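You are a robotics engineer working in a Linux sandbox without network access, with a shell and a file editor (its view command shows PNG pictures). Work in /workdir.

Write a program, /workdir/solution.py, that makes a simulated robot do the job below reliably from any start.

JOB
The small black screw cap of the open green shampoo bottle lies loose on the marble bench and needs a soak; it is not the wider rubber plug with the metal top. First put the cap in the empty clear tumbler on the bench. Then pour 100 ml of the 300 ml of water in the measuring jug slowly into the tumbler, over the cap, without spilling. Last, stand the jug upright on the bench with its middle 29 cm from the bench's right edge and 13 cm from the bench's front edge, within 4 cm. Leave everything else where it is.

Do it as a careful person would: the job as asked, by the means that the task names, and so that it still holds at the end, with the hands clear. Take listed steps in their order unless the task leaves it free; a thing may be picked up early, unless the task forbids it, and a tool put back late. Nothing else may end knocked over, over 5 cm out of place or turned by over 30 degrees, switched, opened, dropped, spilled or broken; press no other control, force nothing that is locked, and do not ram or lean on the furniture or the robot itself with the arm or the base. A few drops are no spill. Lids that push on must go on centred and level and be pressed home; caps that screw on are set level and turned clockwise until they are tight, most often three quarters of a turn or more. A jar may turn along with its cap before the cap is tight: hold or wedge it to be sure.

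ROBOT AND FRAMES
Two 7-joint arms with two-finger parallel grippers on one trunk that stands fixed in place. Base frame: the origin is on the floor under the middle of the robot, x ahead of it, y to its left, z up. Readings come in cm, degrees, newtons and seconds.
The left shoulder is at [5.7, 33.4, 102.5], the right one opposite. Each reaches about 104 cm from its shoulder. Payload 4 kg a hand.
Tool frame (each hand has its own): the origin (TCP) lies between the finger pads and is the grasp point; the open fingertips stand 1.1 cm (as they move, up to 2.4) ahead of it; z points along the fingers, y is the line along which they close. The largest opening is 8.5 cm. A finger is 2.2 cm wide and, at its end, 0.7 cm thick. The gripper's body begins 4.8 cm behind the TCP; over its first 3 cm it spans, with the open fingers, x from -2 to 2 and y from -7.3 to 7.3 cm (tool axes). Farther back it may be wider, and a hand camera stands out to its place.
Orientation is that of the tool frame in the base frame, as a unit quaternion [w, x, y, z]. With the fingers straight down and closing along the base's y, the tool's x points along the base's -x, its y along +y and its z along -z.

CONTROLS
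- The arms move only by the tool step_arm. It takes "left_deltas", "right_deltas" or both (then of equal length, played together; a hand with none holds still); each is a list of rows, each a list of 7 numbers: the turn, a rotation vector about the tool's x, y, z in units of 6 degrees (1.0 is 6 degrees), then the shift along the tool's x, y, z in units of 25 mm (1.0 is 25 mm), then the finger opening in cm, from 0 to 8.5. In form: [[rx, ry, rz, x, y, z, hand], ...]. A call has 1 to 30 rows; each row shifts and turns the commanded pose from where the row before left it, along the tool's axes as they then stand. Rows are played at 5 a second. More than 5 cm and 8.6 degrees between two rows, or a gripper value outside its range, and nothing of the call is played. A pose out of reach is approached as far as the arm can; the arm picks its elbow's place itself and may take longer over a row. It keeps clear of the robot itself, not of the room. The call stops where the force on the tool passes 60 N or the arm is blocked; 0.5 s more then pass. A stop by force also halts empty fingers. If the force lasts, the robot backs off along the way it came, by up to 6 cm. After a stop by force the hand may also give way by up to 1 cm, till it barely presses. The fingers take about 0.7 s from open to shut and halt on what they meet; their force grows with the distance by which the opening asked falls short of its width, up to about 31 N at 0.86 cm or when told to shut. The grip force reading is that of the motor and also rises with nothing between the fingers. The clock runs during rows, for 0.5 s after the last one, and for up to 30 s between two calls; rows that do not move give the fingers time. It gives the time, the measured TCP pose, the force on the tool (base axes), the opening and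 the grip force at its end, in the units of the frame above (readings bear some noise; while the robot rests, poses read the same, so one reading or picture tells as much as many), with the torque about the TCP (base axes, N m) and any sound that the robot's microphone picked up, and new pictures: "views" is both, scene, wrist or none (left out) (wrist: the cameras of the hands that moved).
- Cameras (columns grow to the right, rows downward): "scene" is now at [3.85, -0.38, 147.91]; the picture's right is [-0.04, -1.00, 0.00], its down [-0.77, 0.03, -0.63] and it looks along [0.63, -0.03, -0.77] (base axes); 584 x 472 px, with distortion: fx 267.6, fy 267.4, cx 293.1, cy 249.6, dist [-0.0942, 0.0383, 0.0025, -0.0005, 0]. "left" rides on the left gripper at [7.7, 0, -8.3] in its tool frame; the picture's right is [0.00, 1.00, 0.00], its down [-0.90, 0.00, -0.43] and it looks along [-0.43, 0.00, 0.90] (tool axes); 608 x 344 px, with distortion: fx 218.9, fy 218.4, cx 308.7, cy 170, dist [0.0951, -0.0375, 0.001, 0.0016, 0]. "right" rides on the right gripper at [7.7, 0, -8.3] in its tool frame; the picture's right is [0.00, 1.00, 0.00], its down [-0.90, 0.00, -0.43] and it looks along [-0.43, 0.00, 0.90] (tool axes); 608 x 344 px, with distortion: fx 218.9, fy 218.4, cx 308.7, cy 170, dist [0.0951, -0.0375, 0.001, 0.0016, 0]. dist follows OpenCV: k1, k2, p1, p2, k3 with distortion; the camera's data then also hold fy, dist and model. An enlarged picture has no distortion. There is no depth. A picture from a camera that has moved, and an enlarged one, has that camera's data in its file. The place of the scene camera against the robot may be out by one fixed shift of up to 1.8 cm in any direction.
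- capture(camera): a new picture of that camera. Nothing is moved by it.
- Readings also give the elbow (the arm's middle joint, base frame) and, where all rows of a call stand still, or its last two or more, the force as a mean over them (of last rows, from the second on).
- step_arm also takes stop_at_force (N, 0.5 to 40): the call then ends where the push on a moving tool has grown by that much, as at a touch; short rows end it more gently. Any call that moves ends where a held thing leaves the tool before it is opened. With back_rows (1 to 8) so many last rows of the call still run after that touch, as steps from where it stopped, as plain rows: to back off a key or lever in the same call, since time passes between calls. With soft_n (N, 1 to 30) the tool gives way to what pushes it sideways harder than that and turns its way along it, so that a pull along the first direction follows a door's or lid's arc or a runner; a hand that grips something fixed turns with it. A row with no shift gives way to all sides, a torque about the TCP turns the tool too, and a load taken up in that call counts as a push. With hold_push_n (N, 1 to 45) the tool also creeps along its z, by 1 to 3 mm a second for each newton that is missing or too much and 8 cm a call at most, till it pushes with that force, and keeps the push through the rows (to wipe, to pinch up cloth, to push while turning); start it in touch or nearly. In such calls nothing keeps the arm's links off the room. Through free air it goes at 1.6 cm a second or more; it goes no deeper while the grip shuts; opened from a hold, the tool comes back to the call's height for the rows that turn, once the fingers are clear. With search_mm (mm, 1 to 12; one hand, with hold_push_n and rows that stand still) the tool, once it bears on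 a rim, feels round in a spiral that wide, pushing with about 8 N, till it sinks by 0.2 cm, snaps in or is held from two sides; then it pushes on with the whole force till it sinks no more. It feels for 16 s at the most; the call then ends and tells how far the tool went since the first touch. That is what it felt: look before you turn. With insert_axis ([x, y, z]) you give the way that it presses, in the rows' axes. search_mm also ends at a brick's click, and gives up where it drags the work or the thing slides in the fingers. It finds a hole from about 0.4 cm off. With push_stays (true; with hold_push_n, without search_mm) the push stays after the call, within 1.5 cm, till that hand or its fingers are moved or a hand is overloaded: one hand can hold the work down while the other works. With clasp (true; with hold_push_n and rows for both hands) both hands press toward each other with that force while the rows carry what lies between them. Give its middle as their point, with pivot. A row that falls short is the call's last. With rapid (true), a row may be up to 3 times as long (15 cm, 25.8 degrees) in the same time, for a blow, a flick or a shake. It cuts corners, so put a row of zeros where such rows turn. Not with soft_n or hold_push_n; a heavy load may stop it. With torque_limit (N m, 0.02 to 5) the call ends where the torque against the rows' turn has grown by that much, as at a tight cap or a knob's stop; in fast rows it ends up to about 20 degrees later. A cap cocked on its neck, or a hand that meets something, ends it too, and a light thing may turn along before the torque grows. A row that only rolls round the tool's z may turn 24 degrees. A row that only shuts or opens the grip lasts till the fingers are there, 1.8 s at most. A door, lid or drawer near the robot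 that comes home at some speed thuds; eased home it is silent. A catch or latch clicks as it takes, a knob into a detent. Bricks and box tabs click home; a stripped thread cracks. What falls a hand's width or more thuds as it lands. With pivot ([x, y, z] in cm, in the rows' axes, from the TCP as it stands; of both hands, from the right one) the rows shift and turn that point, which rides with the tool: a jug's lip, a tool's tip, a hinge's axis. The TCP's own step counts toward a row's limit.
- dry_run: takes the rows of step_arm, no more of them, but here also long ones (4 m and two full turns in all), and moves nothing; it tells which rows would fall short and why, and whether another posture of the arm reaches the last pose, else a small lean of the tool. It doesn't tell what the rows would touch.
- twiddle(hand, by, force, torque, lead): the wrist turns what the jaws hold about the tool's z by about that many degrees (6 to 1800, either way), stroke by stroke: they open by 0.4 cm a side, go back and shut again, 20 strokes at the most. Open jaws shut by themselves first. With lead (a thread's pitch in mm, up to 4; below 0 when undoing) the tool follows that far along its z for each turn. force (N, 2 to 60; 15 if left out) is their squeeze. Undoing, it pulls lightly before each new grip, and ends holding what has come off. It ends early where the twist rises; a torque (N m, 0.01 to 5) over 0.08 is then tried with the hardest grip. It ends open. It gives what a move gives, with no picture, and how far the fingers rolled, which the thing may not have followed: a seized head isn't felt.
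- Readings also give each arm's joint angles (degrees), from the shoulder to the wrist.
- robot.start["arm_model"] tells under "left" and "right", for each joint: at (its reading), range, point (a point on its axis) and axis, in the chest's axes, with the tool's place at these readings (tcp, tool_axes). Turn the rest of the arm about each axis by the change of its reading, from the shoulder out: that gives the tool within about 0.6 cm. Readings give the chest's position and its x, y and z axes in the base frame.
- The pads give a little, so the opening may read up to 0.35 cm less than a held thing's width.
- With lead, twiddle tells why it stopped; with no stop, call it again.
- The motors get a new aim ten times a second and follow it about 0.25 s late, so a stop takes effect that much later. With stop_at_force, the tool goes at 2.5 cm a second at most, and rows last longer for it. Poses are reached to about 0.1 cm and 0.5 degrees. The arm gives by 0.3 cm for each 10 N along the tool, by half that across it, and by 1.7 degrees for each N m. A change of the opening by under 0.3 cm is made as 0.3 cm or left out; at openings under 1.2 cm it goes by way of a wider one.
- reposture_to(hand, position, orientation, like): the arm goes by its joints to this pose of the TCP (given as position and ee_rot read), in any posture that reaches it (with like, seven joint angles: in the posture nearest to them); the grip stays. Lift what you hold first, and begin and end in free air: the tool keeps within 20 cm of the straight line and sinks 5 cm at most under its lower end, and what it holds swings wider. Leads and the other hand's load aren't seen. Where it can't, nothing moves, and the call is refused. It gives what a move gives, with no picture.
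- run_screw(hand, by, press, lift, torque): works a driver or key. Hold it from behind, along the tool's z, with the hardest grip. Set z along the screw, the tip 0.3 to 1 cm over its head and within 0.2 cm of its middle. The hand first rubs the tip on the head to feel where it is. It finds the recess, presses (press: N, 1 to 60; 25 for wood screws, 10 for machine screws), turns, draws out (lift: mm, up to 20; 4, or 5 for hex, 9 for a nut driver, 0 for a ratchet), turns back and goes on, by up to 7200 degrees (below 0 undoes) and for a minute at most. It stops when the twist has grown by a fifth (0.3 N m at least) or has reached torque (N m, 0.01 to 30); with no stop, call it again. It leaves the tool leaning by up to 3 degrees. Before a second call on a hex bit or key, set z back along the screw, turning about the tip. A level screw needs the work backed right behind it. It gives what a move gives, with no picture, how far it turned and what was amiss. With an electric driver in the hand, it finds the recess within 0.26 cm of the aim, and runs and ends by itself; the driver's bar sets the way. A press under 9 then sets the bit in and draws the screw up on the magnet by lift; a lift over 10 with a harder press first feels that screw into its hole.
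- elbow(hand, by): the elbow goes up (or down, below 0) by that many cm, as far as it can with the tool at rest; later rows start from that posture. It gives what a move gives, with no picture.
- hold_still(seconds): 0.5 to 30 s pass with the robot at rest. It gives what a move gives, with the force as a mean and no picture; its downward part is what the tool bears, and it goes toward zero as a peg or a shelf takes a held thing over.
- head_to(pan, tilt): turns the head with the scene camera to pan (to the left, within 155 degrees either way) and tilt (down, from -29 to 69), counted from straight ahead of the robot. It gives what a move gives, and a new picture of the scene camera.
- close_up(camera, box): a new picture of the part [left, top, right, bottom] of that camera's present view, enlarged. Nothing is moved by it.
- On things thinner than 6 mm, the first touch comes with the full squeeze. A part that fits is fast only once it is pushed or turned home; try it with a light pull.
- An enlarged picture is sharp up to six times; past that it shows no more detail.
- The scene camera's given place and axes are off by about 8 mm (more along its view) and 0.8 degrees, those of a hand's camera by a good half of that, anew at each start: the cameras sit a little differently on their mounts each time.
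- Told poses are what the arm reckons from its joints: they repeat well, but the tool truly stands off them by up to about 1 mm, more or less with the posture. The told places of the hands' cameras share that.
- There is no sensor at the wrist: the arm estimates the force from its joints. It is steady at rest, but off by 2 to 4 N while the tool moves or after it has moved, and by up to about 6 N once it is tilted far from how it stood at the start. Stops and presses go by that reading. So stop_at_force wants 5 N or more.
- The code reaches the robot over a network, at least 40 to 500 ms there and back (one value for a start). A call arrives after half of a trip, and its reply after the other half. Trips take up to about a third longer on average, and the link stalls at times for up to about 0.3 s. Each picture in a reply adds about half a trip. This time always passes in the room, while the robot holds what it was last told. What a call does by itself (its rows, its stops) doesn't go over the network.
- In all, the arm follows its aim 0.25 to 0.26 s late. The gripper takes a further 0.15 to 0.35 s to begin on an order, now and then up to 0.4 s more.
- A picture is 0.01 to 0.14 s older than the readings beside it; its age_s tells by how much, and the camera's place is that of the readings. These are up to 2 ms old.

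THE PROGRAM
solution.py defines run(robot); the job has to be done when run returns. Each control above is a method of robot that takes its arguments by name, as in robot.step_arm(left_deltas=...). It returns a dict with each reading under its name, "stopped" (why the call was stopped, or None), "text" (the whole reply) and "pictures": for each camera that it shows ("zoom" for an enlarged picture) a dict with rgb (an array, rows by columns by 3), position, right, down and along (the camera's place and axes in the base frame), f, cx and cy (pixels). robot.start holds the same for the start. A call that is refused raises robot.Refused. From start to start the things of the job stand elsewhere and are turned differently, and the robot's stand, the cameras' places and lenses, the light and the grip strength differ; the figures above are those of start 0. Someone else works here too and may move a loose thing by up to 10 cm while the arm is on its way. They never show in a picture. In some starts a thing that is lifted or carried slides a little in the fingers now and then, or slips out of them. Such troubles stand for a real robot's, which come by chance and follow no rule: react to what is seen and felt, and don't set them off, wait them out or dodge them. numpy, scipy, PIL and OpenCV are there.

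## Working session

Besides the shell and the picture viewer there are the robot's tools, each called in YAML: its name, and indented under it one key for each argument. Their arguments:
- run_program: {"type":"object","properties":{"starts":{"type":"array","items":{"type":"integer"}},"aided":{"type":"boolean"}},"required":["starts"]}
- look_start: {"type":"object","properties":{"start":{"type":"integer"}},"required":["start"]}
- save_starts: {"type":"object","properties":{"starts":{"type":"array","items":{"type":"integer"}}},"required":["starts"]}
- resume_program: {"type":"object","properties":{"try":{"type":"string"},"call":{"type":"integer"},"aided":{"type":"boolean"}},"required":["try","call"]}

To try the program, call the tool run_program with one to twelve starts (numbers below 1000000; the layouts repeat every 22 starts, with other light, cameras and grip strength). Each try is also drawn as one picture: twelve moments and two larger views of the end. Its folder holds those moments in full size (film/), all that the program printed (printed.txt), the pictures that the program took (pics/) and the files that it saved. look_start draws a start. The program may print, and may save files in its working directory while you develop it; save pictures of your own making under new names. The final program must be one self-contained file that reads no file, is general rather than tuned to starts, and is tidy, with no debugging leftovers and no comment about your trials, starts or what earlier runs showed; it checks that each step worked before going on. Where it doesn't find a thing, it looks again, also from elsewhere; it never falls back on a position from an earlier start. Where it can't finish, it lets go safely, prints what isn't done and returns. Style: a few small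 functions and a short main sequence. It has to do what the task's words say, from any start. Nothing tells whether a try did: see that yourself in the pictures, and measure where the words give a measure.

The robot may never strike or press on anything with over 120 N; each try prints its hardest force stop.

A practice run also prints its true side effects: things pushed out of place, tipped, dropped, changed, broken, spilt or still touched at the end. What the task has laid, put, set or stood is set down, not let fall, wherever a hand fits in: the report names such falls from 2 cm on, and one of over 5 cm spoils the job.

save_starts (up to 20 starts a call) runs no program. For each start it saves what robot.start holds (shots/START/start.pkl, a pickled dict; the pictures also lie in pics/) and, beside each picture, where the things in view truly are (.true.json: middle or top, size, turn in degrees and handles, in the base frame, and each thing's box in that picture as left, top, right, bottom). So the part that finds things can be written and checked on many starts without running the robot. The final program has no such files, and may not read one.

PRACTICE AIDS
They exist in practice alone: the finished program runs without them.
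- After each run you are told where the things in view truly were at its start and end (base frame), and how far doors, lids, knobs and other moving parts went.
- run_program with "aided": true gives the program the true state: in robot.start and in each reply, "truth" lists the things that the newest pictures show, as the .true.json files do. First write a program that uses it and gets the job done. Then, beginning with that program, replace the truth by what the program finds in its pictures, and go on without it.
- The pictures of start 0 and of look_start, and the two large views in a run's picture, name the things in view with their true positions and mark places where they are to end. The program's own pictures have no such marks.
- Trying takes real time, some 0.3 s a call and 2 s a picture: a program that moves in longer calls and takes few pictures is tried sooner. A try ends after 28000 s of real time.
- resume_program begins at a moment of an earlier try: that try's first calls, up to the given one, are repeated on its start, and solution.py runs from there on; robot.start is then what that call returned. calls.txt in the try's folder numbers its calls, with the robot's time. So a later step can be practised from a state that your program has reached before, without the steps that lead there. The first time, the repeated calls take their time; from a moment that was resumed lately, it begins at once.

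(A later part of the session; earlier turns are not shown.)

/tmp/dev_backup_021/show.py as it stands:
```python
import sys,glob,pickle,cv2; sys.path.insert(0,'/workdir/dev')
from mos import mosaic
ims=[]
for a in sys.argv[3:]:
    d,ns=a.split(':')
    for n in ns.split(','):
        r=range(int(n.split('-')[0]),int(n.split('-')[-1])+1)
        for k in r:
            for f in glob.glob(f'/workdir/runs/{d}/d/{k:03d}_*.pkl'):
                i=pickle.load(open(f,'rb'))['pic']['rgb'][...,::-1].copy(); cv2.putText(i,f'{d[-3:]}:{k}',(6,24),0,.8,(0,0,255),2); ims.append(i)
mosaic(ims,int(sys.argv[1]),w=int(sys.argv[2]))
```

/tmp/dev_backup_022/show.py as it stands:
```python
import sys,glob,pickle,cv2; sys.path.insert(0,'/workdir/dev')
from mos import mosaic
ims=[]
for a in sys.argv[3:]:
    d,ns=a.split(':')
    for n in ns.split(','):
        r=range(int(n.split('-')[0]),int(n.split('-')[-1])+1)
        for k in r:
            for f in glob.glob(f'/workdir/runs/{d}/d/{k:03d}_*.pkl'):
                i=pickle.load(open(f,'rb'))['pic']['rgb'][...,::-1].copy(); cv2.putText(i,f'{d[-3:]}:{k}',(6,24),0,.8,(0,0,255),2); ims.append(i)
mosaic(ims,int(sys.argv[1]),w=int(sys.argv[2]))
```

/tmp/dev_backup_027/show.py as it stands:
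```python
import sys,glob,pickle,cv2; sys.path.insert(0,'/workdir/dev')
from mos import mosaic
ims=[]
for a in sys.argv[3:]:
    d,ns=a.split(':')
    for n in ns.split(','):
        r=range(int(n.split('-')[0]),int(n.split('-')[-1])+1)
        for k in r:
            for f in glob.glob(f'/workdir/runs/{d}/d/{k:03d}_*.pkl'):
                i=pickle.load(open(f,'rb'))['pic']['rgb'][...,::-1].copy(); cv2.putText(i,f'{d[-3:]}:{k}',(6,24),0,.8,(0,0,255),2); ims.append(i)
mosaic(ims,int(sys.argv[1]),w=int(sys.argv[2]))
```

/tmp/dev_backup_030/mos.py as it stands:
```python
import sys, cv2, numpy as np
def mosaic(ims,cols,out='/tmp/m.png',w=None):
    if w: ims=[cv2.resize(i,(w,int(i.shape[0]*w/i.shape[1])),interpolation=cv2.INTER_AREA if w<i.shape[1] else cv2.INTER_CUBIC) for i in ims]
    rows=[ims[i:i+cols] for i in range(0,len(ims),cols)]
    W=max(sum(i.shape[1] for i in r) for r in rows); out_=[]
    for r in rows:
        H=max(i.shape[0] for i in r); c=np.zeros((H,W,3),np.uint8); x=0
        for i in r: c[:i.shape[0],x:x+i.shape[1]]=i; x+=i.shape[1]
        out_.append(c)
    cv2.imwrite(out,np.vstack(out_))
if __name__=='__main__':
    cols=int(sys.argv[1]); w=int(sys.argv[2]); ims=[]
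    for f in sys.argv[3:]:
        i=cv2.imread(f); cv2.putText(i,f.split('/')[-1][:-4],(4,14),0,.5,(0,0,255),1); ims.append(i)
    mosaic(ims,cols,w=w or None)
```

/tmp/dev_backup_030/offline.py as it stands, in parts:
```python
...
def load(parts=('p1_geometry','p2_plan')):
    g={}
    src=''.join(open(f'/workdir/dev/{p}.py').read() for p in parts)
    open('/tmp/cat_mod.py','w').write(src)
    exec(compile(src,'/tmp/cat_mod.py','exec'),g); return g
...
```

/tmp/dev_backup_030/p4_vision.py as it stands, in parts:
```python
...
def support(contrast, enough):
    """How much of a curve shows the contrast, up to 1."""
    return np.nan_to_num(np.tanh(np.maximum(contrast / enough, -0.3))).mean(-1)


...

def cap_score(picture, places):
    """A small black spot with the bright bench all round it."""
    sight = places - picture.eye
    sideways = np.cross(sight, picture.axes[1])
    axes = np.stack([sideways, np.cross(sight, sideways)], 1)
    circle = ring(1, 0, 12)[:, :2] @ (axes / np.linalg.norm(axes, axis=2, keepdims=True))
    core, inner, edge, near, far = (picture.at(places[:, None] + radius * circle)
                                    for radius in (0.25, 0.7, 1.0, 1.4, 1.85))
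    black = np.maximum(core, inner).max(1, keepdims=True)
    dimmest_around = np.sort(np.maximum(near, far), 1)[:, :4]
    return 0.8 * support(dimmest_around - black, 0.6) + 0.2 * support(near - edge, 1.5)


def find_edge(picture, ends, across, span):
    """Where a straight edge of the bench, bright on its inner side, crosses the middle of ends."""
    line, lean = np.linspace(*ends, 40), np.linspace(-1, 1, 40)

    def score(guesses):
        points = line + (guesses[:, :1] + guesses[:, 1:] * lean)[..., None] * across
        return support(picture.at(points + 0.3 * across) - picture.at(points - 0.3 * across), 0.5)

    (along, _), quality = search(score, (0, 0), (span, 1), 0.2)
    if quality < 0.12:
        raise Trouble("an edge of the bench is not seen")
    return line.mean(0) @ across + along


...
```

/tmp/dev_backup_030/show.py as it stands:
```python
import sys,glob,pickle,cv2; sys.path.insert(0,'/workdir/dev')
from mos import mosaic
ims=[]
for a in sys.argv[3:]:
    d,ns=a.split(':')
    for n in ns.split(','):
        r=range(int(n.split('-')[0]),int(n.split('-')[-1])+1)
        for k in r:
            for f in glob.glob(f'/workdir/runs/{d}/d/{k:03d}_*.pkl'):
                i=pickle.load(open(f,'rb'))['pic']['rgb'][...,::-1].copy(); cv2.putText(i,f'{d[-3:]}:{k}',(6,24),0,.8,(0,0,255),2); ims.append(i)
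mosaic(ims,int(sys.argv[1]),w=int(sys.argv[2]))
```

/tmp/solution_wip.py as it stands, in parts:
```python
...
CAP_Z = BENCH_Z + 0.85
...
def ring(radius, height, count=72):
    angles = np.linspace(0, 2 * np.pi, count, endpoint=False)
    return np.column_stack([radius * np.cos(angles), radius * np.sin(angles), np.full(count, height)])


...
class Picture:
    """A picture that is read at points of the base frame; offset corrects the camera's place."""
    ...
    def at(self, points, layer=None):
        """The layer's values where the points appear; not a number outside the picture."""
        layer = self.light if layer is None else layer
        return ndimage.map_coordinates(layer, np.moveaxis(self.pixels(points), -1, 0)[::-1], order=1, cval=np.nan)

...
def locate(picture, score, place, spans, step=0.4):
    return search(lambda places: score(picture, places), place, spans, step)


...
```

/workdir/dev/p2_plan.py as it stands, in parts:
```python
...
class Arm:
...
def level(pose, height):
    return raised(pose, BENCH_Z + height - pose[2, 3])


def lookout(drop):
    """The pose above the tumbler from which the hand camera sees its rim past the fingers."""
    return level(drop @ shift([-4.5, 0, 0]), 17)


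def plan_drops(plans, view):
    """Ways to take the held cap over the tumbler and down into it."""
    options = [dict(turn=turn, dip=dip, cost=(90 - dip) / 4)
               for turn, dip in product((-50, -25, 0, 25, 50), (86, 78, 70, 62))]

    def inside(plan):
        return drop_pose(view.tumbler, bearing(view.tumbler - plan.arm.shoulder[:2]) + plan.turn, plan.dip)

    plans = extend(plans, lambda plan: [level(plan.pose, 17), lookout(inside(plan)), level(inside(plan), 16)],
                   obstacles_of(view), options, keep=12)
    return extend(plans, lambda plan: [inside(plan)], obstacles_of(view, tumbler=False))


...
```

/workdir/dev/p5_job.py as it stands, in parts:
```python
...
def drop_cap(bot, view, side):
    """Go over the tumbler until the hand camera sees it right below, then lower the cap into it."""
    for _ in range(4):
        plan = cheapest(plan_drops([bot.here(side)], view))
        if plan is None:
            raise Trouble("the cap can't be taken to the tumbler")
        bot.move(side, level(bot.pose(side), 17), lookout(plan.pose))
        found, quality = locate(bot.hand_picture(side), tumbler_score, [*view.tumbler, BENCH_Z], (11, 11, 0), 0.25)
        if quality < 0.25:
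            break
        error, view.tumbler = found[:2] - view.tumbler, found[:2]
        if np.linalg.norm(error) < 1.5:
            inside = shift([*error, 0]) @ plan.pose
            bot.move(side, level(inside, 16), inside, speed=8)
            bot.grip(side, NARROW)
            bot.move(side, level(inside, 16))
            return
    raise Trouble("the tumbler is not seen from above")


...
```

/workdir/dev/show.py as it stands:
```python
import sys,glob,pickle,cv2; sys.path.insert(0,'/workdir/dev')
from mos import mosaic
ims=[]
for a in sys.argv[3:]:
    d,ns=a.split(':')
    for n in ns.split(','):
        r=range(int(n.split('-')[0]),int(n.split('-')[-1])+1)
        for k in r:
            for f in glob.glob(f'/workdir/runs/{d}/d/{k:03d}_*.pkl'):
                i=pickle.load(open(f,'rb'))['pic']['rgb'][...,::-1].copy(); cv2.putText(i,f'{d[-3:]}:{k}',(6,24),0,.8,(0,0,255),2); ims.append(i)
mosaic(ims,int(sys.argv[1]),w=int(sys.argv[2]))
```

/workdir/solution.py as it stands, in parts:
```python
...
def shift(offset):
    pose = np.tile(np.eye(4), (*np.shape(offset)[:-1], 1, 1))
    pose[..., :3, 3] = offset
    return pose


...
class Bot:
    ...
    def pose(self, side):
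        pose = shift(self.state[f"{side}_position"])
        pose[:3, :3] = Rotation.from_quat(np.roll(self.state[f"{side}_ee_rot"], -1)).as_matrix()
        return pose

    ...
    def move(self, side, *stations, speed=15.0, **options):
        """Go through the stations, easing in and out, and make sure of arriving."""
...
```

View /tmp/m.png

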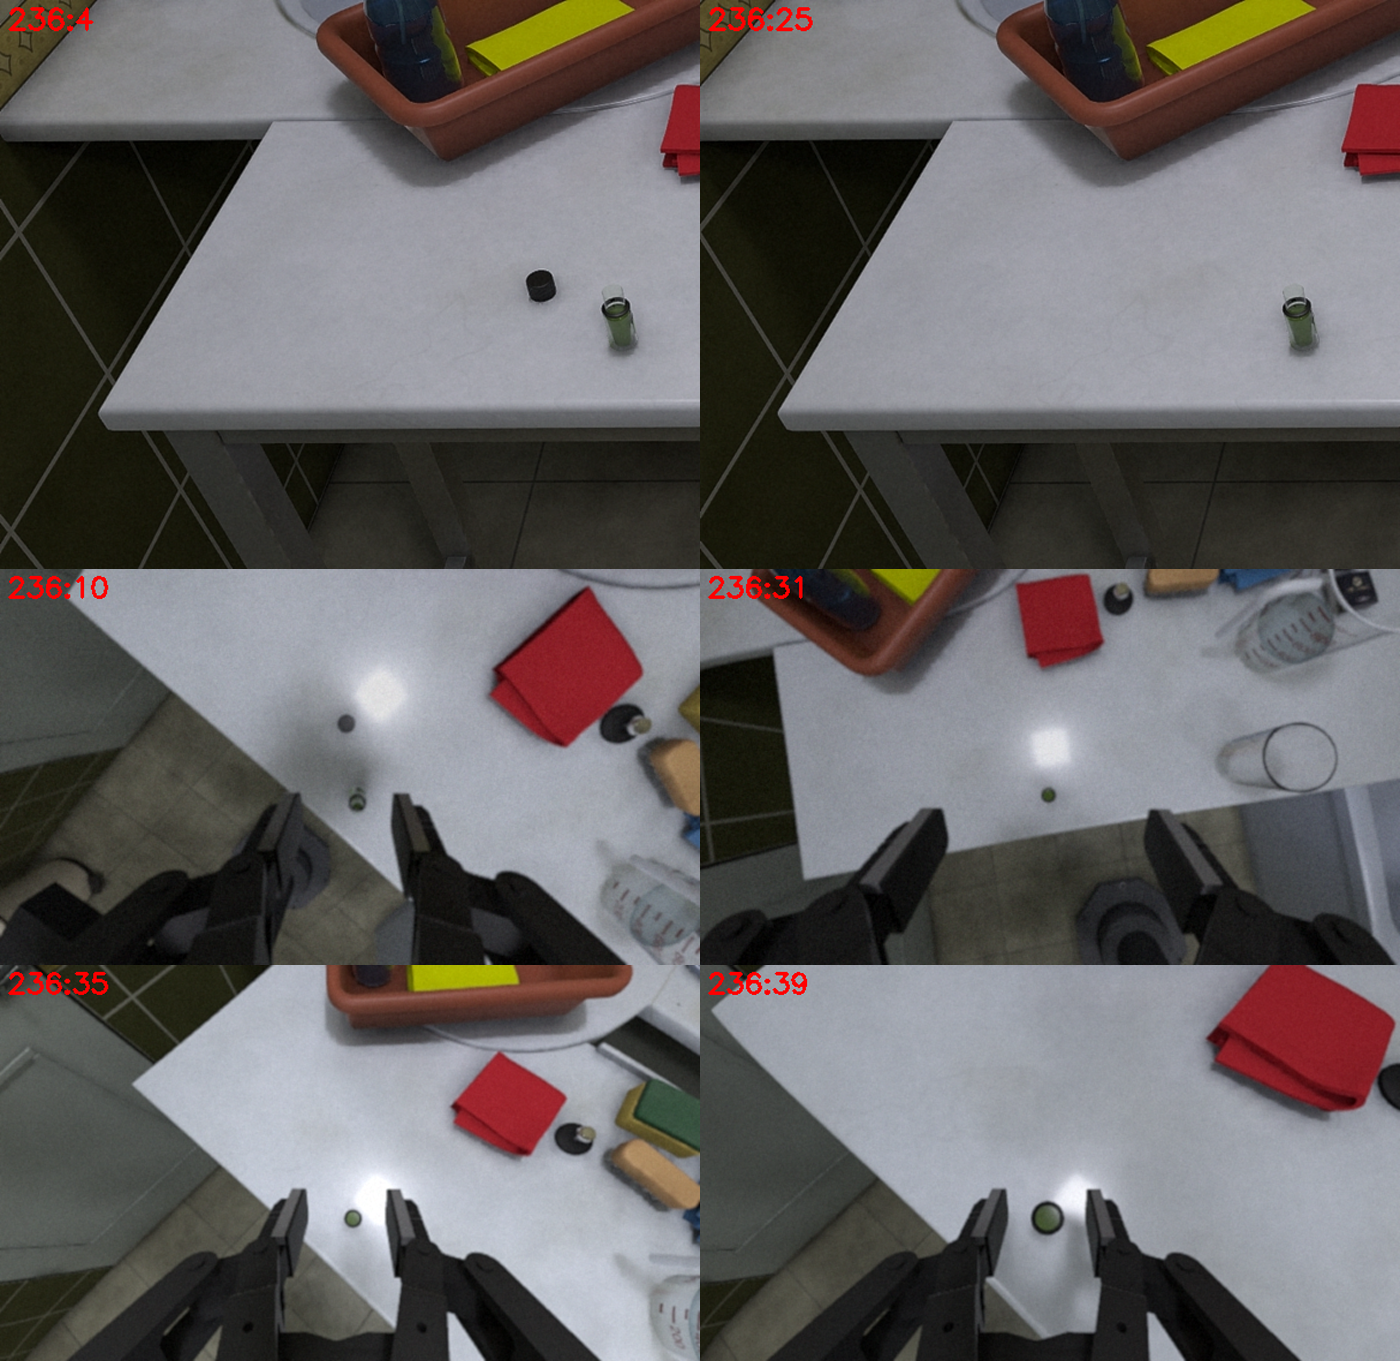

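```bash
cd /workdir && export OMP_NUM_THREADS=1 && ls -d runs/*/d | sed 's/_start.*//' | uniq -c | tr '\n' ' '; echo; grep -l "held thing left" runs/*/printed.txt; python3 - <<'E'
import pickle,glob
x=pickle.load(open('/workdir/runs/036_start236/d/031_left.pkl','rb'))
t=x['truth']; t=t['things'] if isinstance(t,dict) else t
for a in t: print({k:a[k] for k in a if k in('name','centre','size','top')})
E
cat runs/036_start250/printed.txt; grep -n "TROUBLE\|STOP\|find_cap\|> " runs/036_start250/log.txt | cut -c1-220
```

```text
      4 runs/020      12 runs/021      12 runs/022       8 runs/023       4 runs/024       4 runs/025       4 runs/026       5 runs/028       3 runs/029       1 runs/031      10 runs/032       8 runs/036 
runs/010_start9/printed.txt
runs/015_start119/printed.txt
runs/029_start236/printed.txt
runs/032_start250/printed.txt
runs/036_start236/printed.txt
{'name': 'lid', 'centre': [83.7, 6.6, 0.8], 'size': [2.1, 2.1, 1.6]}
{'name': 'tumbler', 'centre': [71.7, -7.1, 84.6], 'size': [8.0, 7.8, 9.2]}
{'name': 'measuring jug', 'centre': [88.6, -11.9, 87.3], 'size': [16.6, 11.5, 14.5]}
{'name': 'front strip', 'top': [77.8, 2.3, 80.0], 'size': [111.0, 25.0]}
{'name': 'shampoo miniature', 'centre': [71.6, 21.8, 82.7], 'size': [2.1, 2.1, 5.4]}
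{'name': 'toilet cloth', 'centre': [97.3, 15.9, 81.2]}
{'name': 'basin plug', 'centre': [99.0, 6.5, 81.3], 'size': [4.6, 4.6, 2.6]}
{'name': 'spray trigger', 'centre': [103.2, 48.7, 99.8]}
{'name': 'spray cleaner', 'centre': [103.4, 45.5, 92.7], 'size': [9.5, 6.6, 24.5]}
Trouble: reposture_to was refused: it found no way there; nothing moved.
The cap is in the tumbler.
About 97 ml have been poured.
The jug stands at its place.
2:[  15.5    17] 2 withdraw () -> None
3:[  16.6    25] 6 locate (tumbler_score) -> ([74.6   7.83 80.  ], 0.97742367)
4:[  16.6    26] 6 locate (tumbler_score) -> ([74.53  7.81 80.04], 0.9785293)
5:[  16.6    28] 6 locate (rim_score) -> ([ 81.3  -12.07  80.  ], 0.9321825)
6:[  16.6    29] 6 locate (rim_score) -> ([ 81.1  -12.    80.18], 0.9478499)
7:[  16.6    34] 7 locate (tumbler_score) -> ([74.47  7.81 80.  ], 0.97886425)
8:[  16.6    35] 7 locate (rim_score) -> ([ 80.61 -12.    80.4 ], 0.9601605)
9:[  16.6    35] 7 locate (rim_score) -> ([ 81.19 -12.07  80.  ], 0.93785536)
10:[  16.6    35] 7 survey () -> (tumbler=[74.47  7.81] goal=[ 79.89 -23.34] jug=[ 81.19 -12.07  80.  ]@15)
11:[  16.6    35] 7 locate (cap_score) -> ([78.11 29.97 80.85], 0.9028312)
12:[  16.6    35] 7 locate (cap_score) -> ([71.76  6.92 81.95], -0.01612673)
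13:[  16.6    35] 7 find_cap () -> [78.11 29.97]
14:[  16.6    37] 7 > pick_cap (cost=8.27 style=(-2.72, 78, 0) side=left)
16:[  29.5    46] 10 pad_offset () -> ([-0.19  0.29 -0.03], 0.6682804)
17:[  29.5    46] 10 locate (cap_score) -> ([76.98 29.03 80.85], 0.7395521)
18:[  29.5    46] 10 realign ([-1.13 -0.93]) -> None
19:[  29.5    48] 11 locate (tumbler_score) -> ([73.29  6.88 80.  ], 0.9945399)
20:[  29.5    48] 11 confirm_tumbler () -> None
21:[  29.5    49] 12 locate (rim_score) -> ([ 80.06 -12.96  80.  ], 0.9473302)
22:[  33.3    55] 14 pad_offset () -> ([-0.21  0.27 -0.03], 0.64833134)
23:[  33.3    55] 14 locate (cap_score) -> ([77.02 29.06 80.85], 0.82900435)
24:[  33.3    55] 14 realign ([0.04 0.02]) -> None
25:[  33.3    57] 15 locate (tumbler_score) -> ([73.33  6.9  80.  ], 0.9950549)
26:[  33.3    57] 15 confirm_tumbler () -> None
27:[  33.3    59] 16 locate (rim_score) -> ([ 80.06 -12.93  80.  ], 0.94921684)
29:[  43.0    71] 20 locate (tumbler_score) -> ([73.18  6.43 80.  ], 0.9964581)
31:[  55.0    84] 25 withdraw () -> None
32:[  55.0    86] 26 locate (tumbler_score) -> ([73.36  6.87 80.  ], 0.9942797)
33:[  55.0    86] 26 realign ([-0.18 -0.44]) -> None
34:[  55.0    86] 26 next_step (ml=0.00 tilt=0.00) -> None
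35:[  55.0    86] 26 withdraw () -> None
36:[  55.0    86] 26 withdraw () -> None
37:[  56.3    93] 30 locate (tumbler_score) -> ([73.2   6.43 80.  ], 0.97973233)
38:[  56.3    94] 30 locate (tumbler_score) -> ([73.13  6.43 80.04], 0.9802889)
39:[  56.3    97] 30 locate (rim_score) -> ([ 79.93 -13.37  80.  ], 0.94383436)
40:[  56.3    98] 30 locate (rim_score) -> ([ 79.67 -13.32  80.18], 0.9557861)
41:[  56.3   103] 31 locate (tumbler_score) -> ([73.2   6.43 80.  ], 0.97973233)
42:[  56.3   104] 31 locate (rim_score) -> ([ 79.2  -13.32  80.51], 0.9669725)
43:[  56.3   104] 31 locate (rim_score) -> ([ 79.89 -13.39  80.  ], 0.94772965)
44:[  56.3   104] 31 survey () -> (tumbler=[73.2   6.43] goal=[ 78.62 -24.72] jug=[ 79.89 -13.39  80.  ]@15)
45:[  56.3   105] 31 locate (cap_score) -> ([74.4   6.41 80.85], 0.7705357)
46:[  56.3   105] 31 locate (cap_score) -> ([73.24  6.34 81.95], 0.76776516)
47:[  56.3   105] 31 find_cap () -> None
48:[  56.3   133] 31 > take_jug (cost=50.03 drop=3 side=right gdip=36.00 place=[ 85.62 -17.72  80.  ]@70)
50:[  95.5   158] 34 locate (tumbler_score) -> ([73.2   6.43 80.  ], 0.9935651)
51:[  95.5   158] 34 confirm_tumbler () -> None
52:[  95.5   160] 35 locate (rim_score) -> ([ 86.42 -24.32  80.  ], 0.022095833)
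53:[  98.1   163] 37 locate (tumbler_score) -> ([73.02  6.39 80.  ], 0.3661871)
54:[  98.1   163] 37 confirm_tumbler () -> None
55:[  98.1   165] 38 locate (rim_score) -> ([ 79.93 -13.39  80.  ], 0.19584751)
56:[  98.1   168] 39 pad_offset () -> ([-0.21 -0.04  0.23], 0.7276933)
57:[  98.1   172] 39 fit_jug () -> ([ 79.87 -13.91  79.93]@15, 0.63)
59:[ 104.4   178] 41 > set_down ([ 85.61 -18.24  80.  ]@70, 3)
60:[ 108.8   189] 43 fit_jug () -> ([ 85.77 -18.27  82.4 ]@70, 0.53)
63:[ 117.9   202] 47 next_step (ml=0.00 tilt=0.00) -> None
64:[ 127.7   210] 49 withdraw () -> None
65:[ 127.7   210] 49 withdraw () -> None
66:[ 128.7   222] 53 locate (tumbler_score) -> ([73.2   6.43 80.  ], 0.9798638)
67:[ 128.7   224] 53 locate (tumbler_score) -> ([73.13  6.43 80.04], 0.98042727)
68:[ 128.7   228] 53 locate (rim_score) -> ([ 85.47 -17.9   80.  ], 0.8464588)
69:[ 128.7   228] 53 locate (rim_score) -> ([ 85.4  -17.88  80.04], 0.8464915)
70:[ 128.7   234] 54 locate (tumbler_score) -> ([73.2   6.43 80.  ], 0.9798638)
71:[ 128.7   235] 54 locate (rim_score) -> ([ 85.31 -17.83  80.13], 0.8632914)
72:[ 128.7   235] 54 locate (rim_score) -> ([ 85.51 -17.88  80.  ], 0.86272186)
73:[ 128.7   235] 54 survey () -> (tumbler=[73.2   6.43] goal=[ 78.62 -24.72] jug=[ 85.51 -17.88  80.  ]@72)
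74:[ 128.7   237] 54 > take_jug (cost=14.73 lift=3 heading=120 drop=3 side=right gdip=3.00 place=[ 78.02 -23.68  80.  ]@120)
76:[ 139.6   242] 55 next_step TROUBLE reposture_to was refused: it found no way there; nothing moved
77:[ 139.6   242] 55 withdraw () -> None
78:[ 139.6   242] 55 withdraw () -> None
79:[ 140.7   249] 59 locate (tumbler_score) -> ([73.2   6.43 80.  ], 0.9796149)
80:[ 140.7   250] 59 locate (tumbler_score) -> ([73.13  6.43 80.04], 0.9801316)
81:[ 140.7   253] 59 locate (rim_score) -> ([ 85.47 -17.9   80.  ], 0.8465739)
82:[ 140.7   253] 59 locate (rim_score) -> ([ 85.4  -17.88  80.04], 0.8466082)
83:[ 140.7   259] 60 locate (tumbler_score) -> ([73.2   6.43 80.  ], 0.9796149)
84:[ 140.7   262] 60 locate (rim_score) -> ([ 85.27 -17.81  80.16], 0.8632805)
85:[ 140.7   262] 60 locate (rim_score) -> ([ 85.51 -17.88  80.  ], 0.862662)
86:[ 140.7   262] 60 survey () -> (tumbler=[73.2   6.43] goal=[ 78.62 -24.72] jug=[ 85.51 -17.88  80.  ]@72)
87:[ 140.7   268] 60 > take_jug (cost=14.73 lift=3 heading=120 drop=3 side=right gdip=3.00 place=[ 78.02 -23.68  80.  ]@120)
89:[ 161.3   282] 63 locate (tumbler_score) -> ([73.2   6.43 80.  ], 0.9918785)
90:[ 161.3   282] 63 confirm_tumbler () -> None
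91:[ 161.3   283] 64 locate (rim_score) -> ([ 85.51 -17.83  80.  ], 0.65851086)
92:[ 164.3   287] 66 locate (tumbler_score) -> ([73.2   6.43 80.  ], 0.99234456)
93:[ 164.3   287] 66 confirm_tumbler () -> None
94:[ 164.3   289] 67 locate (rim_score) -> ([ 85.51 -17.92  80.  ], 0.8560398)
95:[ 164.3   291] 68 pad_offset () -> ([-0.06  0.   -0.13], 0.71338195)
96:[ 164.3   292] 68 fit_jug () -> ([ 85.84 -18.33  79.98]@69, 0.75)
98:[ 170.1   299] 70 > pour ()
99:[ 174.6   311] 72 fit_jug () -> ([79.91 -4.45 83.04]@119, 0.53)
101:[ 176.6   316] 74 locate (tumbler_score) -> ([73.16  6.43 80.  ], 0.99261284)
102:[ 176.6   316] 74 confirm_tumbler () -> None
103:[ 181.4   331] 75 tip (54.00) -> None
104:[ 181.4   337] 76 fit_jug () -> ([81.28 -6.52 89.31]@117, 0.44)
106:[ 183.8   355] 78 locate (tumbler_score) -> ([73.17  6.43 80.  ], 0.89463353)
107:[ 183.8   355] 78 water_volume () -> None
108:[ 185.1   366] 79 tip (58.00) -> None
109:[ 186.4   391] 80 tip (59.40) -> None
110:[ 186.4   394] 81 locate (tumbler_score) -> ([73.17  6.38 80.  ], 0.85468817)
111:[ 186.4   394] 81 water_volume () -> None
112:[ 187.7   421] 82 tip (60.80) -> None
113:[ 187.7   425] 83 locate (tumbler_score) -> ([73.14  6.41 80.  ], 0.87160254)
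114:[ 187.7   425] 83 water_volume () -> None
115:[ 189.0   440] 84 tip (62.20) -> None
116:[ 189.0   442] 85 locate (tumbler_score) -> ([73.12  6.41 80.  ], 0.8378585)
117:[ 189.0   442] 85 water_volume () -> None
118:[ 190.2   456] 86 tip (63.60) -> None
119:[ 190.2   459] 87 locate (tumbler_score) -> ([73.12  6.43 80.  ], 0.78074807)
120:[ 190.2   459] 87 water_volume () -> None
121:[ 191.5   473] 88 tip (65.00) -> None
122:[ 191.5   477] 89 locate (tumbler_score) -> ([73.2   6.41 80.  ], 0.7599063)
123:[ 191.5   477] 89 water_volume () -> None
124:[ 193.3   503] 90 tip (66.40) -> None
125:[ 193.3   507] 91 locate (tumbler_score) -> ([73.06  6.49 80.  ], 0.8350565)
126:[ 193.3   507] 91 water_volume () -> None
127:[ 194.6   526] 92 tip (67.80) -> None
128:[ 194.6   530] 93 locate (tumbler_score) -> ([73.01  6.46 80.  ], 0.72055817)
129:[ 194.6   530] 93 water_volume () -> None
130:[ 195.9   549] 94 tip (69.20) -> None
131:[ 195.9   553] 95 locate (tumbler_score) -> ([73.09  6.43 80.  ], 0.7642644)
132:[ 195.9   553] 95 water_volume () -> 47.78
133:[ 197.2   572] 96 tip (70.60) -> None
134:[ 197.2   576] 97 locate (tumbler_score) -> ([73.14  6.46 80.  ], 0.7407077)
135:[ 197.2   576] 97 water_volume () -> 62.99
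136:[ 198.4   596] 98 tip (71.96) -> None
137:[ 198.4   600] 99 locate (tumbler_score) -> ([73.17  6.38 80.  ], 0.7151389)
138:[ 198.4   600] 99 water_volume () -> 86.16
139:[ 200.3   624] 100 tip (54.00) -> None
140:[ 200.3   628] 101 locate (tumbler_score) -> ([73.12  6.43 80.  ], 0.8654935)
141:[ 200.3   628] 101 water_volume () -> 97.02
142:[ 204.4   637] 102 tip (0) -> None
143:[ 204.4   637] 102 > set_down ([ 78.35 -24.14  80.  ]@120, 3)
144:[ 207.8   650] 104 fit_jug () -> ([ 77.88 -24.29  83.06]@122, 0.52)
147:[ 216.5   666] 108 next_step (ml=97.02 tilt=71.96) -> None
148:[ 228.7   684] 110 withdraw () -> None
149:[ 228.7   684] 110 withdraw () -> None
150:[ 229.7   693] 114 locate (tumbler_score) -> ([73.17  6.47 80.  ], 0.9719402)
151:[ 229.7   694] 114 locate (tumbler_score) -> ([73.1   6.44 80.07], 0.97241586)
152:[ 229.7   696] 114 locate (rim_score) -> ([ 77.83 -24.23  80.  ], 0.8955151)
153:[ 229.7   697] 114 locate (rim_score) -> ([ 77.63 -24.08  80.18], 0.8998097)
154:[ 229.7   704] 115 locate (tumbler_score) -> ([73.17  6.47 80.  ], 0.9719402)
155:[ 229.7   705] 115 locate (rim_score) -> ([ 77.81 -24.19  80.  ], 0.9392888)
156:[ 229.7   705] 115 locate (rim_score) -> ([ 77.81 -24.19  80.  ], 0.9392888)
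157:[ 229.7   705] 115 survey () -> (tumbler=[73.17  6.47] goal=[ 78.62 -24.72] jug=[ 77.81 -24.19  80.  ]@123)
158:[ 229.7   705] 115 next_step (ml=97.02 tilt=71.96) -> None
159:[ 229.7   705] 115 withdraw () -> None
```

```bash
cd /workdir && export OMP_NUM_THREADS=1 && nproc && cat > /tmp/green.py <<'E'
import sys,glob,pickle,numpy as np
sys.path.insert(0,'/workdir')
src=''.join(open(f'/workdir/dev/{p}.py').read() for p in('p1_geometry','p2_plan','p4_vision'))
exec(src)
from multiprocessing import Pool
def green(picture,place):
    sight=place-picture.eye; sideways=np.cross(sight,picture.axes[1]); axes=np.stack([sideways,np.cross(sight,sideways)])
    circle=ring(1,0,12)[:,:2]@(axes/np.linalg.norm(axes,axis=1,keepdims=True))
    out=[]
    for w in ((-.5,1,-.5),(0,1,-1),(-1,1,0)):
        L=picture.colour@np.array(w)
        out.append(np.mean(picture.at(place+0.4*circle,L))-np.median(picture.at(place+1.85*circle,L)))
    return out
def job(f):
    x=pickle.load(open(f,'rb'))
    if not x['truth']: return []
    t=x['truth']; t=t['things'] if isinstance(t,dict) else t
    cam=f.split('_')[-1][:-4]
    if cam=='scene': return []
    p=Picture(x['pic'],x['offset'] if cam=='zoom' else (0,0,0)); res=[]
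    for a in t:
        if a['name'] in('lid','shampoo miniature') and a['centre'][1]>-15 and a['centre'][0]<95 and 80<a['centre'][2]<86:
            c=np.array(a['centre']); c=p.eye+(c-p.eye)*(CAP_Z-p.eye[2])/(c[2]-p.eye[2])
            if np.isnan(p.at(c[None])[0]): continue
            pl,q=locate(p,cap_score,c,(2.5,2.5,0),0.3)
            res.append((f[14:],cam!='zoom',a['name'],a['centre'][2],q,*green(p,pl)))
    return res
if __name__=='__main__':
    fs=sorted(glob.glob('/workdir/runs/0[23]*/d/*.pkl'))
    fs=[f for f in fs if int(f.split('/')[-1][:3])<45 or 'left' in f or 'right' in f]
    with Pool(4) as P: R=[r for rs in P.map(job,fs,chunksize=8) for r in rs]
    pickle.dump(R,open('/tmp/green.pkl','wb')); print(len(R))
E
time python3 /tmp/green.py && python3 - <<'E'
import pickle,numpy as np
np.set_printoptions(precision=2,suppress=True,linewidth=200)
R=pickle.load(open('/tmp/green.pkl','rb'))
for hand in(False,True):
  for name,z in(('lid',(80,81.3)),('lid',(81.3,86)),('shampoo miniature',(80,86))):
    A=np.array([r[4:] for r in R if r[1]==hand and r[2]==name and z[0]<r[3]<z[1] and r[4]>0.3])
    if len(A):
        print(hand,name,z,len(A)); 
        for i in range(4): print('   ',np.nanpercentile(A[:,i],[0,1,5,50,95,99,100]))
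E
```

```text
1Traceback (most recent call last):
  File "/tmp/green.py", line 30, in <module>
    fs=[f for f in fs if int(f.split('/')[-1][:3])<45 or 'left' in f or 'right' in f]
                         ~~~^^^^^^^^^^^^^^^^^^^^^^
ValueError: invalid literal for int() with base 10: 'spo'

real	0m0.715s
user	0m0.527s
sys	0m0.138s
```

```bash
cd /workdir && export OMP_NUM_THREADS=1 && sed -i "s#/d/\*.pkl#/d/[0-9]*.pkl#; s/with Pool(4) as P: R=\[r for rs in P.map(job,fs,chunksize=8) for r in rs\]/R=[r for f in fs for r in job(f)]/" /tmp/green.py && time python3 /tmp/green.py && cat > /tmp/green2.py <<'E'
import pickle,numpy as np
np.set_printoptions(precision=2,suppress=True,linewidth=200)
R=pickle.load(open('/tmp/green.pkl','rb'))
for hand in(False,True):
  for name,z in(('lid',(80,81.3)),('lid',(81.3,86)),('shampoo miniature',(80,86))):
    A=np.array([r[4:] for r in R if r[1]==hand and r[2]==name and z[0]<r[3]<z[1] and r[4]>0.3])
    if len(A):
        print(hand,name,z,len(A)); 
        for i in range(4): print('   ',np.nanpercentile(A[:,i],[0,1,5,50,95,99,100]))
E
python3 /tmp/green2.py
```

```text
1244
False lid (80, 81.3) 241
    [0.75 0.86 0.87 0.9  0.91 0.92 0.92]
    [-0.    0.    0.01  0.01  0.02  0.03  0.03]
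    [0.01 0.02 0.03 0.04 0.07 0.08 0.09]
    [-0.05 -0.04 -0.03 -0.02 -0.    0.01  0.01]
False lid (81.3, 86) 266
    [0.32 0.47 0.7  0.77 0.81 0.82 0.85]
    [-0.01 -0.   -0.    0.01  0.03  0.03  0.04]
    [0.   0.   0.01 0.04 0.08 0.09 0.11]
    [-0.04 -0.04 -0.03 -0.02 -0.01 -0.   -0.  ]
False shampoo miniature (80, 86) 50
    [0.3  0.3  0.3  0.38 0.45 0.46 0.46]
    [0.12 0.14 0.22 0.26 0.3  0.31 0.31]
    [0.17 0.2  0.32 0.38 0.46 0.47 0.47]
    [0.06 0.08 0.11 0.13 0.16 0.16 0.16]
True lid (80, 81.3) 170
    [0.4  0.45 0.52 0.78 0.84 0.86 0.9 ]
    [-0.02 -0.02 -0.02 -0.01  0.01  0.03  0.04]
    [-0.02 -0.02 -0.02  0.    0.04  0.06  0.11]
    [-0.04 -0.03 -0.03 -0.02 -0.01 -0.    0.02]
True lid (81.3, 86) 42
    [0.31 0.31 0.39 0.66 0.8  0.83 0.85]
    [-0.1  -0.09 -0.04  0.    0.02  0.02  0.02]
    [-0.06 -0.05 -0.03  0.01  0.04  0.07  0.08]
    [-0.2  -0.19 -0.07 -0.    0.01  0.01  0.01]
True shampoo miniature (80, 86) 154
    [0.3  0.3  0.31 0.43 0.72 0.74 0.74]
    [-0.    0.02  0.11  0.22  0.37  0.38  0.38]
    [0.01 0.06 0.17 0.33 0.58 0.59 0.59]
    [-0.06 -0.05  0.    0.11  0.17  0.18  0.18]
real	0m52.242s
user	0m37.069s
sys	0m12.698s
```

```bash
cd /workdir && export OMP_NUM_THREADS=1 && cp -r dev /tmp/dev_backup_036 && python3 - <<'E'
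p='dev/p4_vision.py'; s=open(p).read()
old=s[s.index('def cap_score'):s.index('def find_edge')]
new='''def cap_score(picture, places):
    """A small spot that is black, not green like the bottle, with the bright bench all round it."""
    sight = places - picture.eye
    sideways = np.cross(sight, picture.axes[1])
    axes = np.stack([sideways, np.cross(sight, sideways)], 1)
    circle = ring(1, 0, 12)[:, :2] @ (axes / np.linalg.norm(axes, axis=2, keepdims=True))
    circles = np.array([places[:, None] + radius * circle for radius in (0.25, 0.7, 1.0, 1.4, 1.85)])
    core, inner, edge, near, far = picture.at(circles)
    black = np.maximum(core, inner).max(1, keepdims=True)
    dimmest_around = np.sort(np.maximum(near, far), 1)[:, :4]
    green, green_around = np.nan_to_num(np.median(picture.at(circles[::4], picture.colour @ (-0.5, 1, -0.5)), 2))
    return (0.8 * support(dimmest_around - black, 0.6) + 0.2 * support(near - edge, 1.5)
            - 4 * np.maximum(0, green - green_around - 0.05))


'''
open(p,'w').write(s.replace(old,new))
E
cp /tmp/green.pkl /tmp/green_old.pkl; time python3 /tmp/green.py && python3 - <<'E'
import pickle,numpy as np
np.set_printoptions(precision=2,suppress=True,linewidth=200)
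O=pickle.load(open('/tmp/green_old.pkl','rb'));R=pickle.load(open('/tmp/green.pkl','rb'))
for hand in(False,True):
  for name,z in(('lid',(80,81.3)),('lid',(81.3,86)),('shampoo miniature',(80,86))):
    I=[i for i,r in enumerate(O) if r[1]==hand and r[2]==name and z[0]<r[3]<z[1] and r[4]>0.25]
    o=np.array([O[i][4] for i in I]); n=np.array([R[i][4] for i in I])
    print(hand,name,z,len(I),'old',np.percentile(o,[0,5,50,95,100]),'new',np.percentile(n,[0,5,50,95,100]),'maxdrop',(o-n).max().round(2))
print(sorted([(round(r[4],2),r[0]) for r in R if r[2]!='lid'])[-8:])
E
```

```text
1244
False lid (80, 81.3) 241 old [0.75 0.87 0.9  0.91 0.92] new [0.75 0.87 0.9  0.91 0.92] maxdrop 0.0
False lid (81.3, 86) 267 old [0.27 0.7  0.77 0.81 0.85] new [0.27 0.7  0.77 0.81 0.85] maxdrop 0.03
False shampoo miniature (80, 86) 62 old [0.27 0.27 0.37 0.44 0.46] new [-0.19 -0.06 -0.    0.02  0.05] maxdrop 0.51
True lid (80, 81.3) 170 old [0.4  0.52 0.78 0.84 0.9 ] new [0.4  0.52 0.78 0.84 0.9 ] maxdrop 0.0
True lid (81.3, 86) 44 old [0.26 0.31 0.66 0.8  0.85] new [0.26 0.31 0.66 0.8  0.85] maxdrop 0.0
True shampoo miniature (80, 86) 177 old [0.25 0.28 0.42 0.72 0.74] new [-0.18 -0.09 -0.    0.36  0.51] maxdrop 0.81
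[(np.float64(0.38), '028_start230/d/014_left.pkl'), (np.float64(0.39), '021_start167/d/013_left.pkl'), (np.float64(0.39), '022_start186/d/014_left.pkl'), (np.float64(0.41), '022_start183/d/014_left.pkl'), (np.float64(0.42), '023_start208/d/037_left.pkl'), (np.float64(0.43), '023_start208/d/014_left.pkl'), (np.float64(0.43), '026_start236/d/060_right.pkl'), (np.float64(0.51), '021_start170/d/038_right.pkl')]
real	0m49.775s
user	0m42.645s
sys	0m6.746s
```

```bash
cd /workdir && export OMP_NUM_THREADS=1 && python3 dev/show.py 2 608 021_start170:38 026_start236:60 023_start208:14 022_start183:14
```

```text
(no output)
```

View /tmp/m.png

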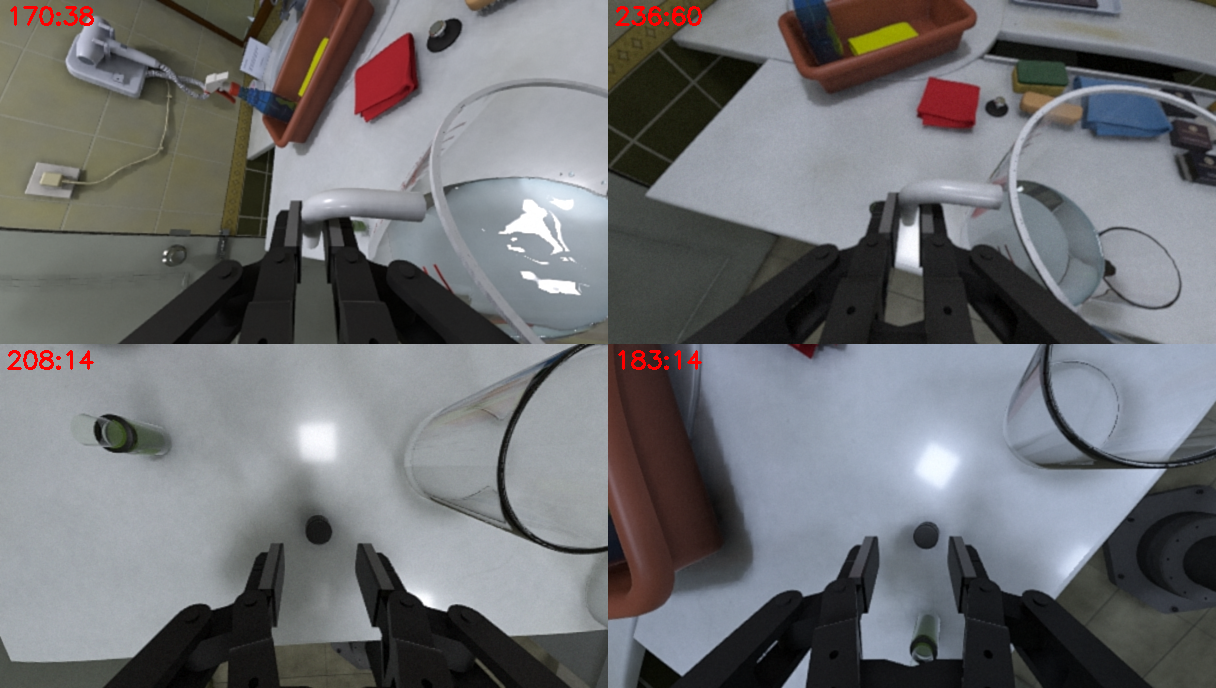

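```bash
cd /workdir && export OMP_NUM_THREADS=1 && python3 - <<'E'
import json,glob,numpy as np
for s in range(22):
    f=glob.glob(f'shots/{s}/**/*scene*.true.json',recursive=True)
    T={}
    for g in glob.glob(f'shots/{s}/**/*.true.json',recursive=True):
        t=json.load(open(g)); t=t['things'] if isinstance(t,dict) else t
        for a in t:
            c=a.get('centre') or a.get('top')
            if a['name'] in('lid','shampoo miniature') and not(c[1]>-15 and c[0]<95): continue
            T[a['name']]=c
    fr=T['front strip'][0]-12.5 if 'front strip' in T else np.nan
    print(s,'front',round(fr,1),{k:[round(T[k][0]-fr,1),T[k][1]] for k in('lid','tumbler','shampoo miniature') if k in T})
E
cat /tmp/t33.py; cat dev/offline.py | head -50
```

```text
0 front 60.3 {'lid': [11.7, 24.0], 'tumbler': [5.9, 5.6]}
1 front nan {'lid': [nan, 24.0], 'tumbler': [nan, 13.0], 'shampoo miniature': [nan, 30.6]}
2 front 65.3 {'lid': [11.7, 29.0], 'tumbler': [4.6, 11.7]}
3 front nan {'lid': [nan, 34.0], 'tumbler': [nan, 8.5]}
4 front 60.3 {'lid': [11.7, 24.0], 'tumbler': [11.9, 10.8]}
5 front 60.3 {'lid': [11.7, 34.0], 'tumbler': [8.3, 17.8]}
6 front 60.3 {'lid': [11.7, 24.0], 'tumbler': [5.4, 2.9]}
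7 front 70.3 {'lid': [11.7, 24.0], 'tumbler': [8.3, 11.8]}
8 front 65.3 {'lid': [11.7, 29.0], 'tumbler': [7.8, 6.5]}
9 front 65.3 {'lid': [11.7, 34.0], 'tumbler': [10.6, 21.1]}
10 front 65.3 {'lid': [11.7, 29.0], 'tumbler': [16.7, 18.7]}
11 front 70.3 {'lid': [11.7, 29.0], 'tumbler': [11.8, 17.5]}
12 front 60.3 {'lid': [11.7, 29.0], 'tumbler': [4.9, 13.8]}
13 front 60.3 {'lid': [11.7, 29.0], 'tumbler': [11.8, 18.8]}
14 front 65.3 {'lid': [11.7, 34.0], 'tumbler': [14.2, 22.6]}
15 front 65.3 {'lid': [11.7, 34.0], 'tumbler': [9.5, 44.3]}
16 front 65.3 {'lid': [11.7, 29.0], 'tumbler': [6.4, -7.1]}
17 front 60.3 {'lid': [11.7, 24.0], 'tumbler': [17.6, 14.2]}
18 front nan {'lid': [nan, 24.0], 'tumbler': [nan, 16.7]}
19 front 60.3 {'lid': [11.7, 34.0], 'tumbler': [15.1, 41.8]}
20 front 60.3 {'lid': [11.7, 34.0], 'tumbler': [5.5, 14.4]}
21 front 65.3 {'lid': [11.7, 34.0], 'tumbler': [9.3, 24.5]}
import sys; sys.path.insert(0,'/workdir/dev')
from vt import *
import copy
globals().update(load(('p1_geometry','p2_plan','p3_robot','p4_vision','p5_job')))
V=pickle.load(open('/tmp/V.pkl','rb')); rng=np.random.default_rng(int(sys.argv[2])); what=sys.argv[1]; keep=[]
def free(v):
    C=cKDTree(v.clutter[v.clutter[:,2]<81][:,:2]); js=carry(v.jug,jug_shell(24))[:,:2]
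    ok=np.linalg.norm(v.cap-v.tumbler)>6.5 and np.linalg.norm(js-v.tumbler,axis=1).min()>5.5 and np.linalg.norm(js-v.cap,axis=1).min()>3
    if what=='tumbler': return ok and C.query(v.tumbler)[0]>5 and v.tumbler[0]>v.front+4.5 and v.tumbler[1]<v.right+107
    if what=='jug': return ok and C.query(js)[0].min()>1 and v.jug[0,3]>v.front+6
    return ok and C.query(v.cap)[0]>2.7 and v.cap[0]>v.front+2
for n in sorted(V):
    while True:
        v=copy.deepcopy(V[n]); v.failed_pours=[]; a=rng.uniform(0,6.283); m=rng.uniform(7,10)*np.array([np.cos(a),np.sin(a)])
        {'tumbler':v.tumbler,'cap':v.cap,'jug':v.jug[:2,3]}[what][:]+=m
        if free(v): break
    st=pickle.load(open(f'/workdir/shots/{n%22}/start.pkl','rb')); arms=[Arm(st,s) for s in SIDES]; t=time.time()
    c=cheapest([p for a in arms for p in plan_cap(a,v)])
    o=f'{n} front {v.front:.0f} cap {v.cap.round()} tum {v.tumbler.round()} jug {v.jug[:2,3].round()}@{bearing(v.jug[:2,0]):.0f} goal {v.goal.round()}| cap {c and round(c.cost)}'; bad=c is None
    if what!='cap':
        p=plan_job(arms,v,True); o+=f' job {p and round(p.cost)}'
        if p is None:
            q=plan_turning(arms,v,True); o+=f' turning {q and round(q.cost)}'; bad|=q is None or q.cost>200
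    if bad: pickle.dump((n,v),open(f'/tmp/bad_{what}_{sys.argv[2]}_{n}.pkl','wb'))
    print(o,f'{time.time()-t:.0f}s','BAD'*bool(bad),flush=True)
import pickle, json, time, sys
def load(parts=('p1_geometry','p2_plan')):
    g={}
    src=''.join(open(f'/workdir/dev/{p}.py').read() for p in parts)
    open('/tmp/cat_mod.py','w').write(src)
    exec(compile(src,'/tmp/cat_mod.py','exec'),g); return g
def truth(i):
    th={}
    for j in (i%22,i%22+22):
        try:
            for c in ['scene','left','right']:
                for t in json.load(open(f'/workdir/shots/{j}/pics/000_{c}.true.json'))['things']: th.setdefault(t['name'],t)
        except FileNotFoundError: pass
    return th
```

```bash
cd /workdir && export OMP_NUM_THREADS=1 && for d in runs/036_start2{50,64,72,83,86,89,94} runs/032_start24{2,5}; do n=$(grep -A1 "grip .* 0 [12]\.[0-9]" $d/log.txt | grep -m1 "locate (tumbler" | awk -F']' '{print $2}' | awk '{print $1}'); echo -n "${d#runs/}:$n "; done > /tmp/l.txt; cat /tmp/l.txt; python3 dev/show.py 3 450 $(cat /tmp/l.txt)
```

```text
036_start250:20 036_start264:20 036_start272:20 036_start283:20 036_start286:20 036_start289:20 036_start294:20 032_start242:20 032_start245:20 
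```

View /tmp/m.png

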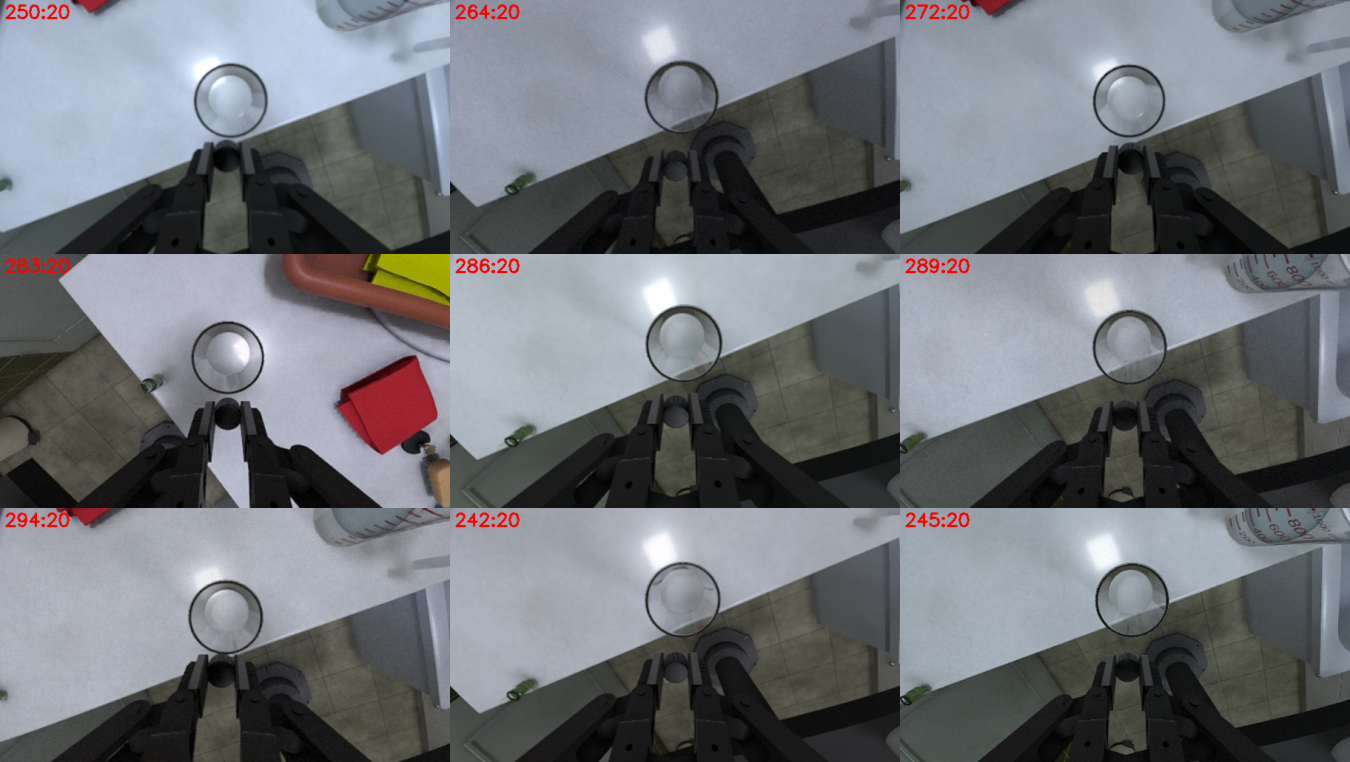

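```bash
cd /workdir && export OMP_NUM_THREADS=1 && python3 - <<'E'
p='dev/p2_plan.py'; s=open(p).read()
old=s[s.index('def lookout'):s.index('def plan_drops')]
new='''def lookout(drop, view):
    """The pose for seeing the tumbler's rim past the fingers: a little short of it, but not near the bench's edge."""
    return level(drop @ shift([-np.clip(drop[0, 3] - view.front - 6, 0, 4.5), 0, 0]), 17)


'''
s=s.replace(old,new)
s=s.replace('''[level(plan.pose, 17), lookout(inside(plan)), level(inside(plan), 16)],''','''[level(plan.pose, 17), lookout(inside(plan), view), level(inside(plan), 16)],''')
open(p,'w').write(s)
p='dev/p5_job.py'; s=open(p).read()
s=s.replace("bot.move(side, level(bot.pose(side), 17), lookout(plan.pose))","bot.move(side, level(bot.pose(side), 17), lookout(plan.pose, view), speed=12)")
open(p,'w').write(s)
E
./build.sh final; awk 'length>120{print FILENAME": "FNR}' solution.py; grep -c "refused" runs/0[23]*/printed.txt | grep -v ":0"; ./build.sh; ls /tmp/faults 2>/dev/null
```

```text
1068 ../solution.py
runs/022_start182/printed.txt:1
runs/022_start183/printed.txt:1
runs/036_start250/printed.txt:1
1155 ../solution.py
```

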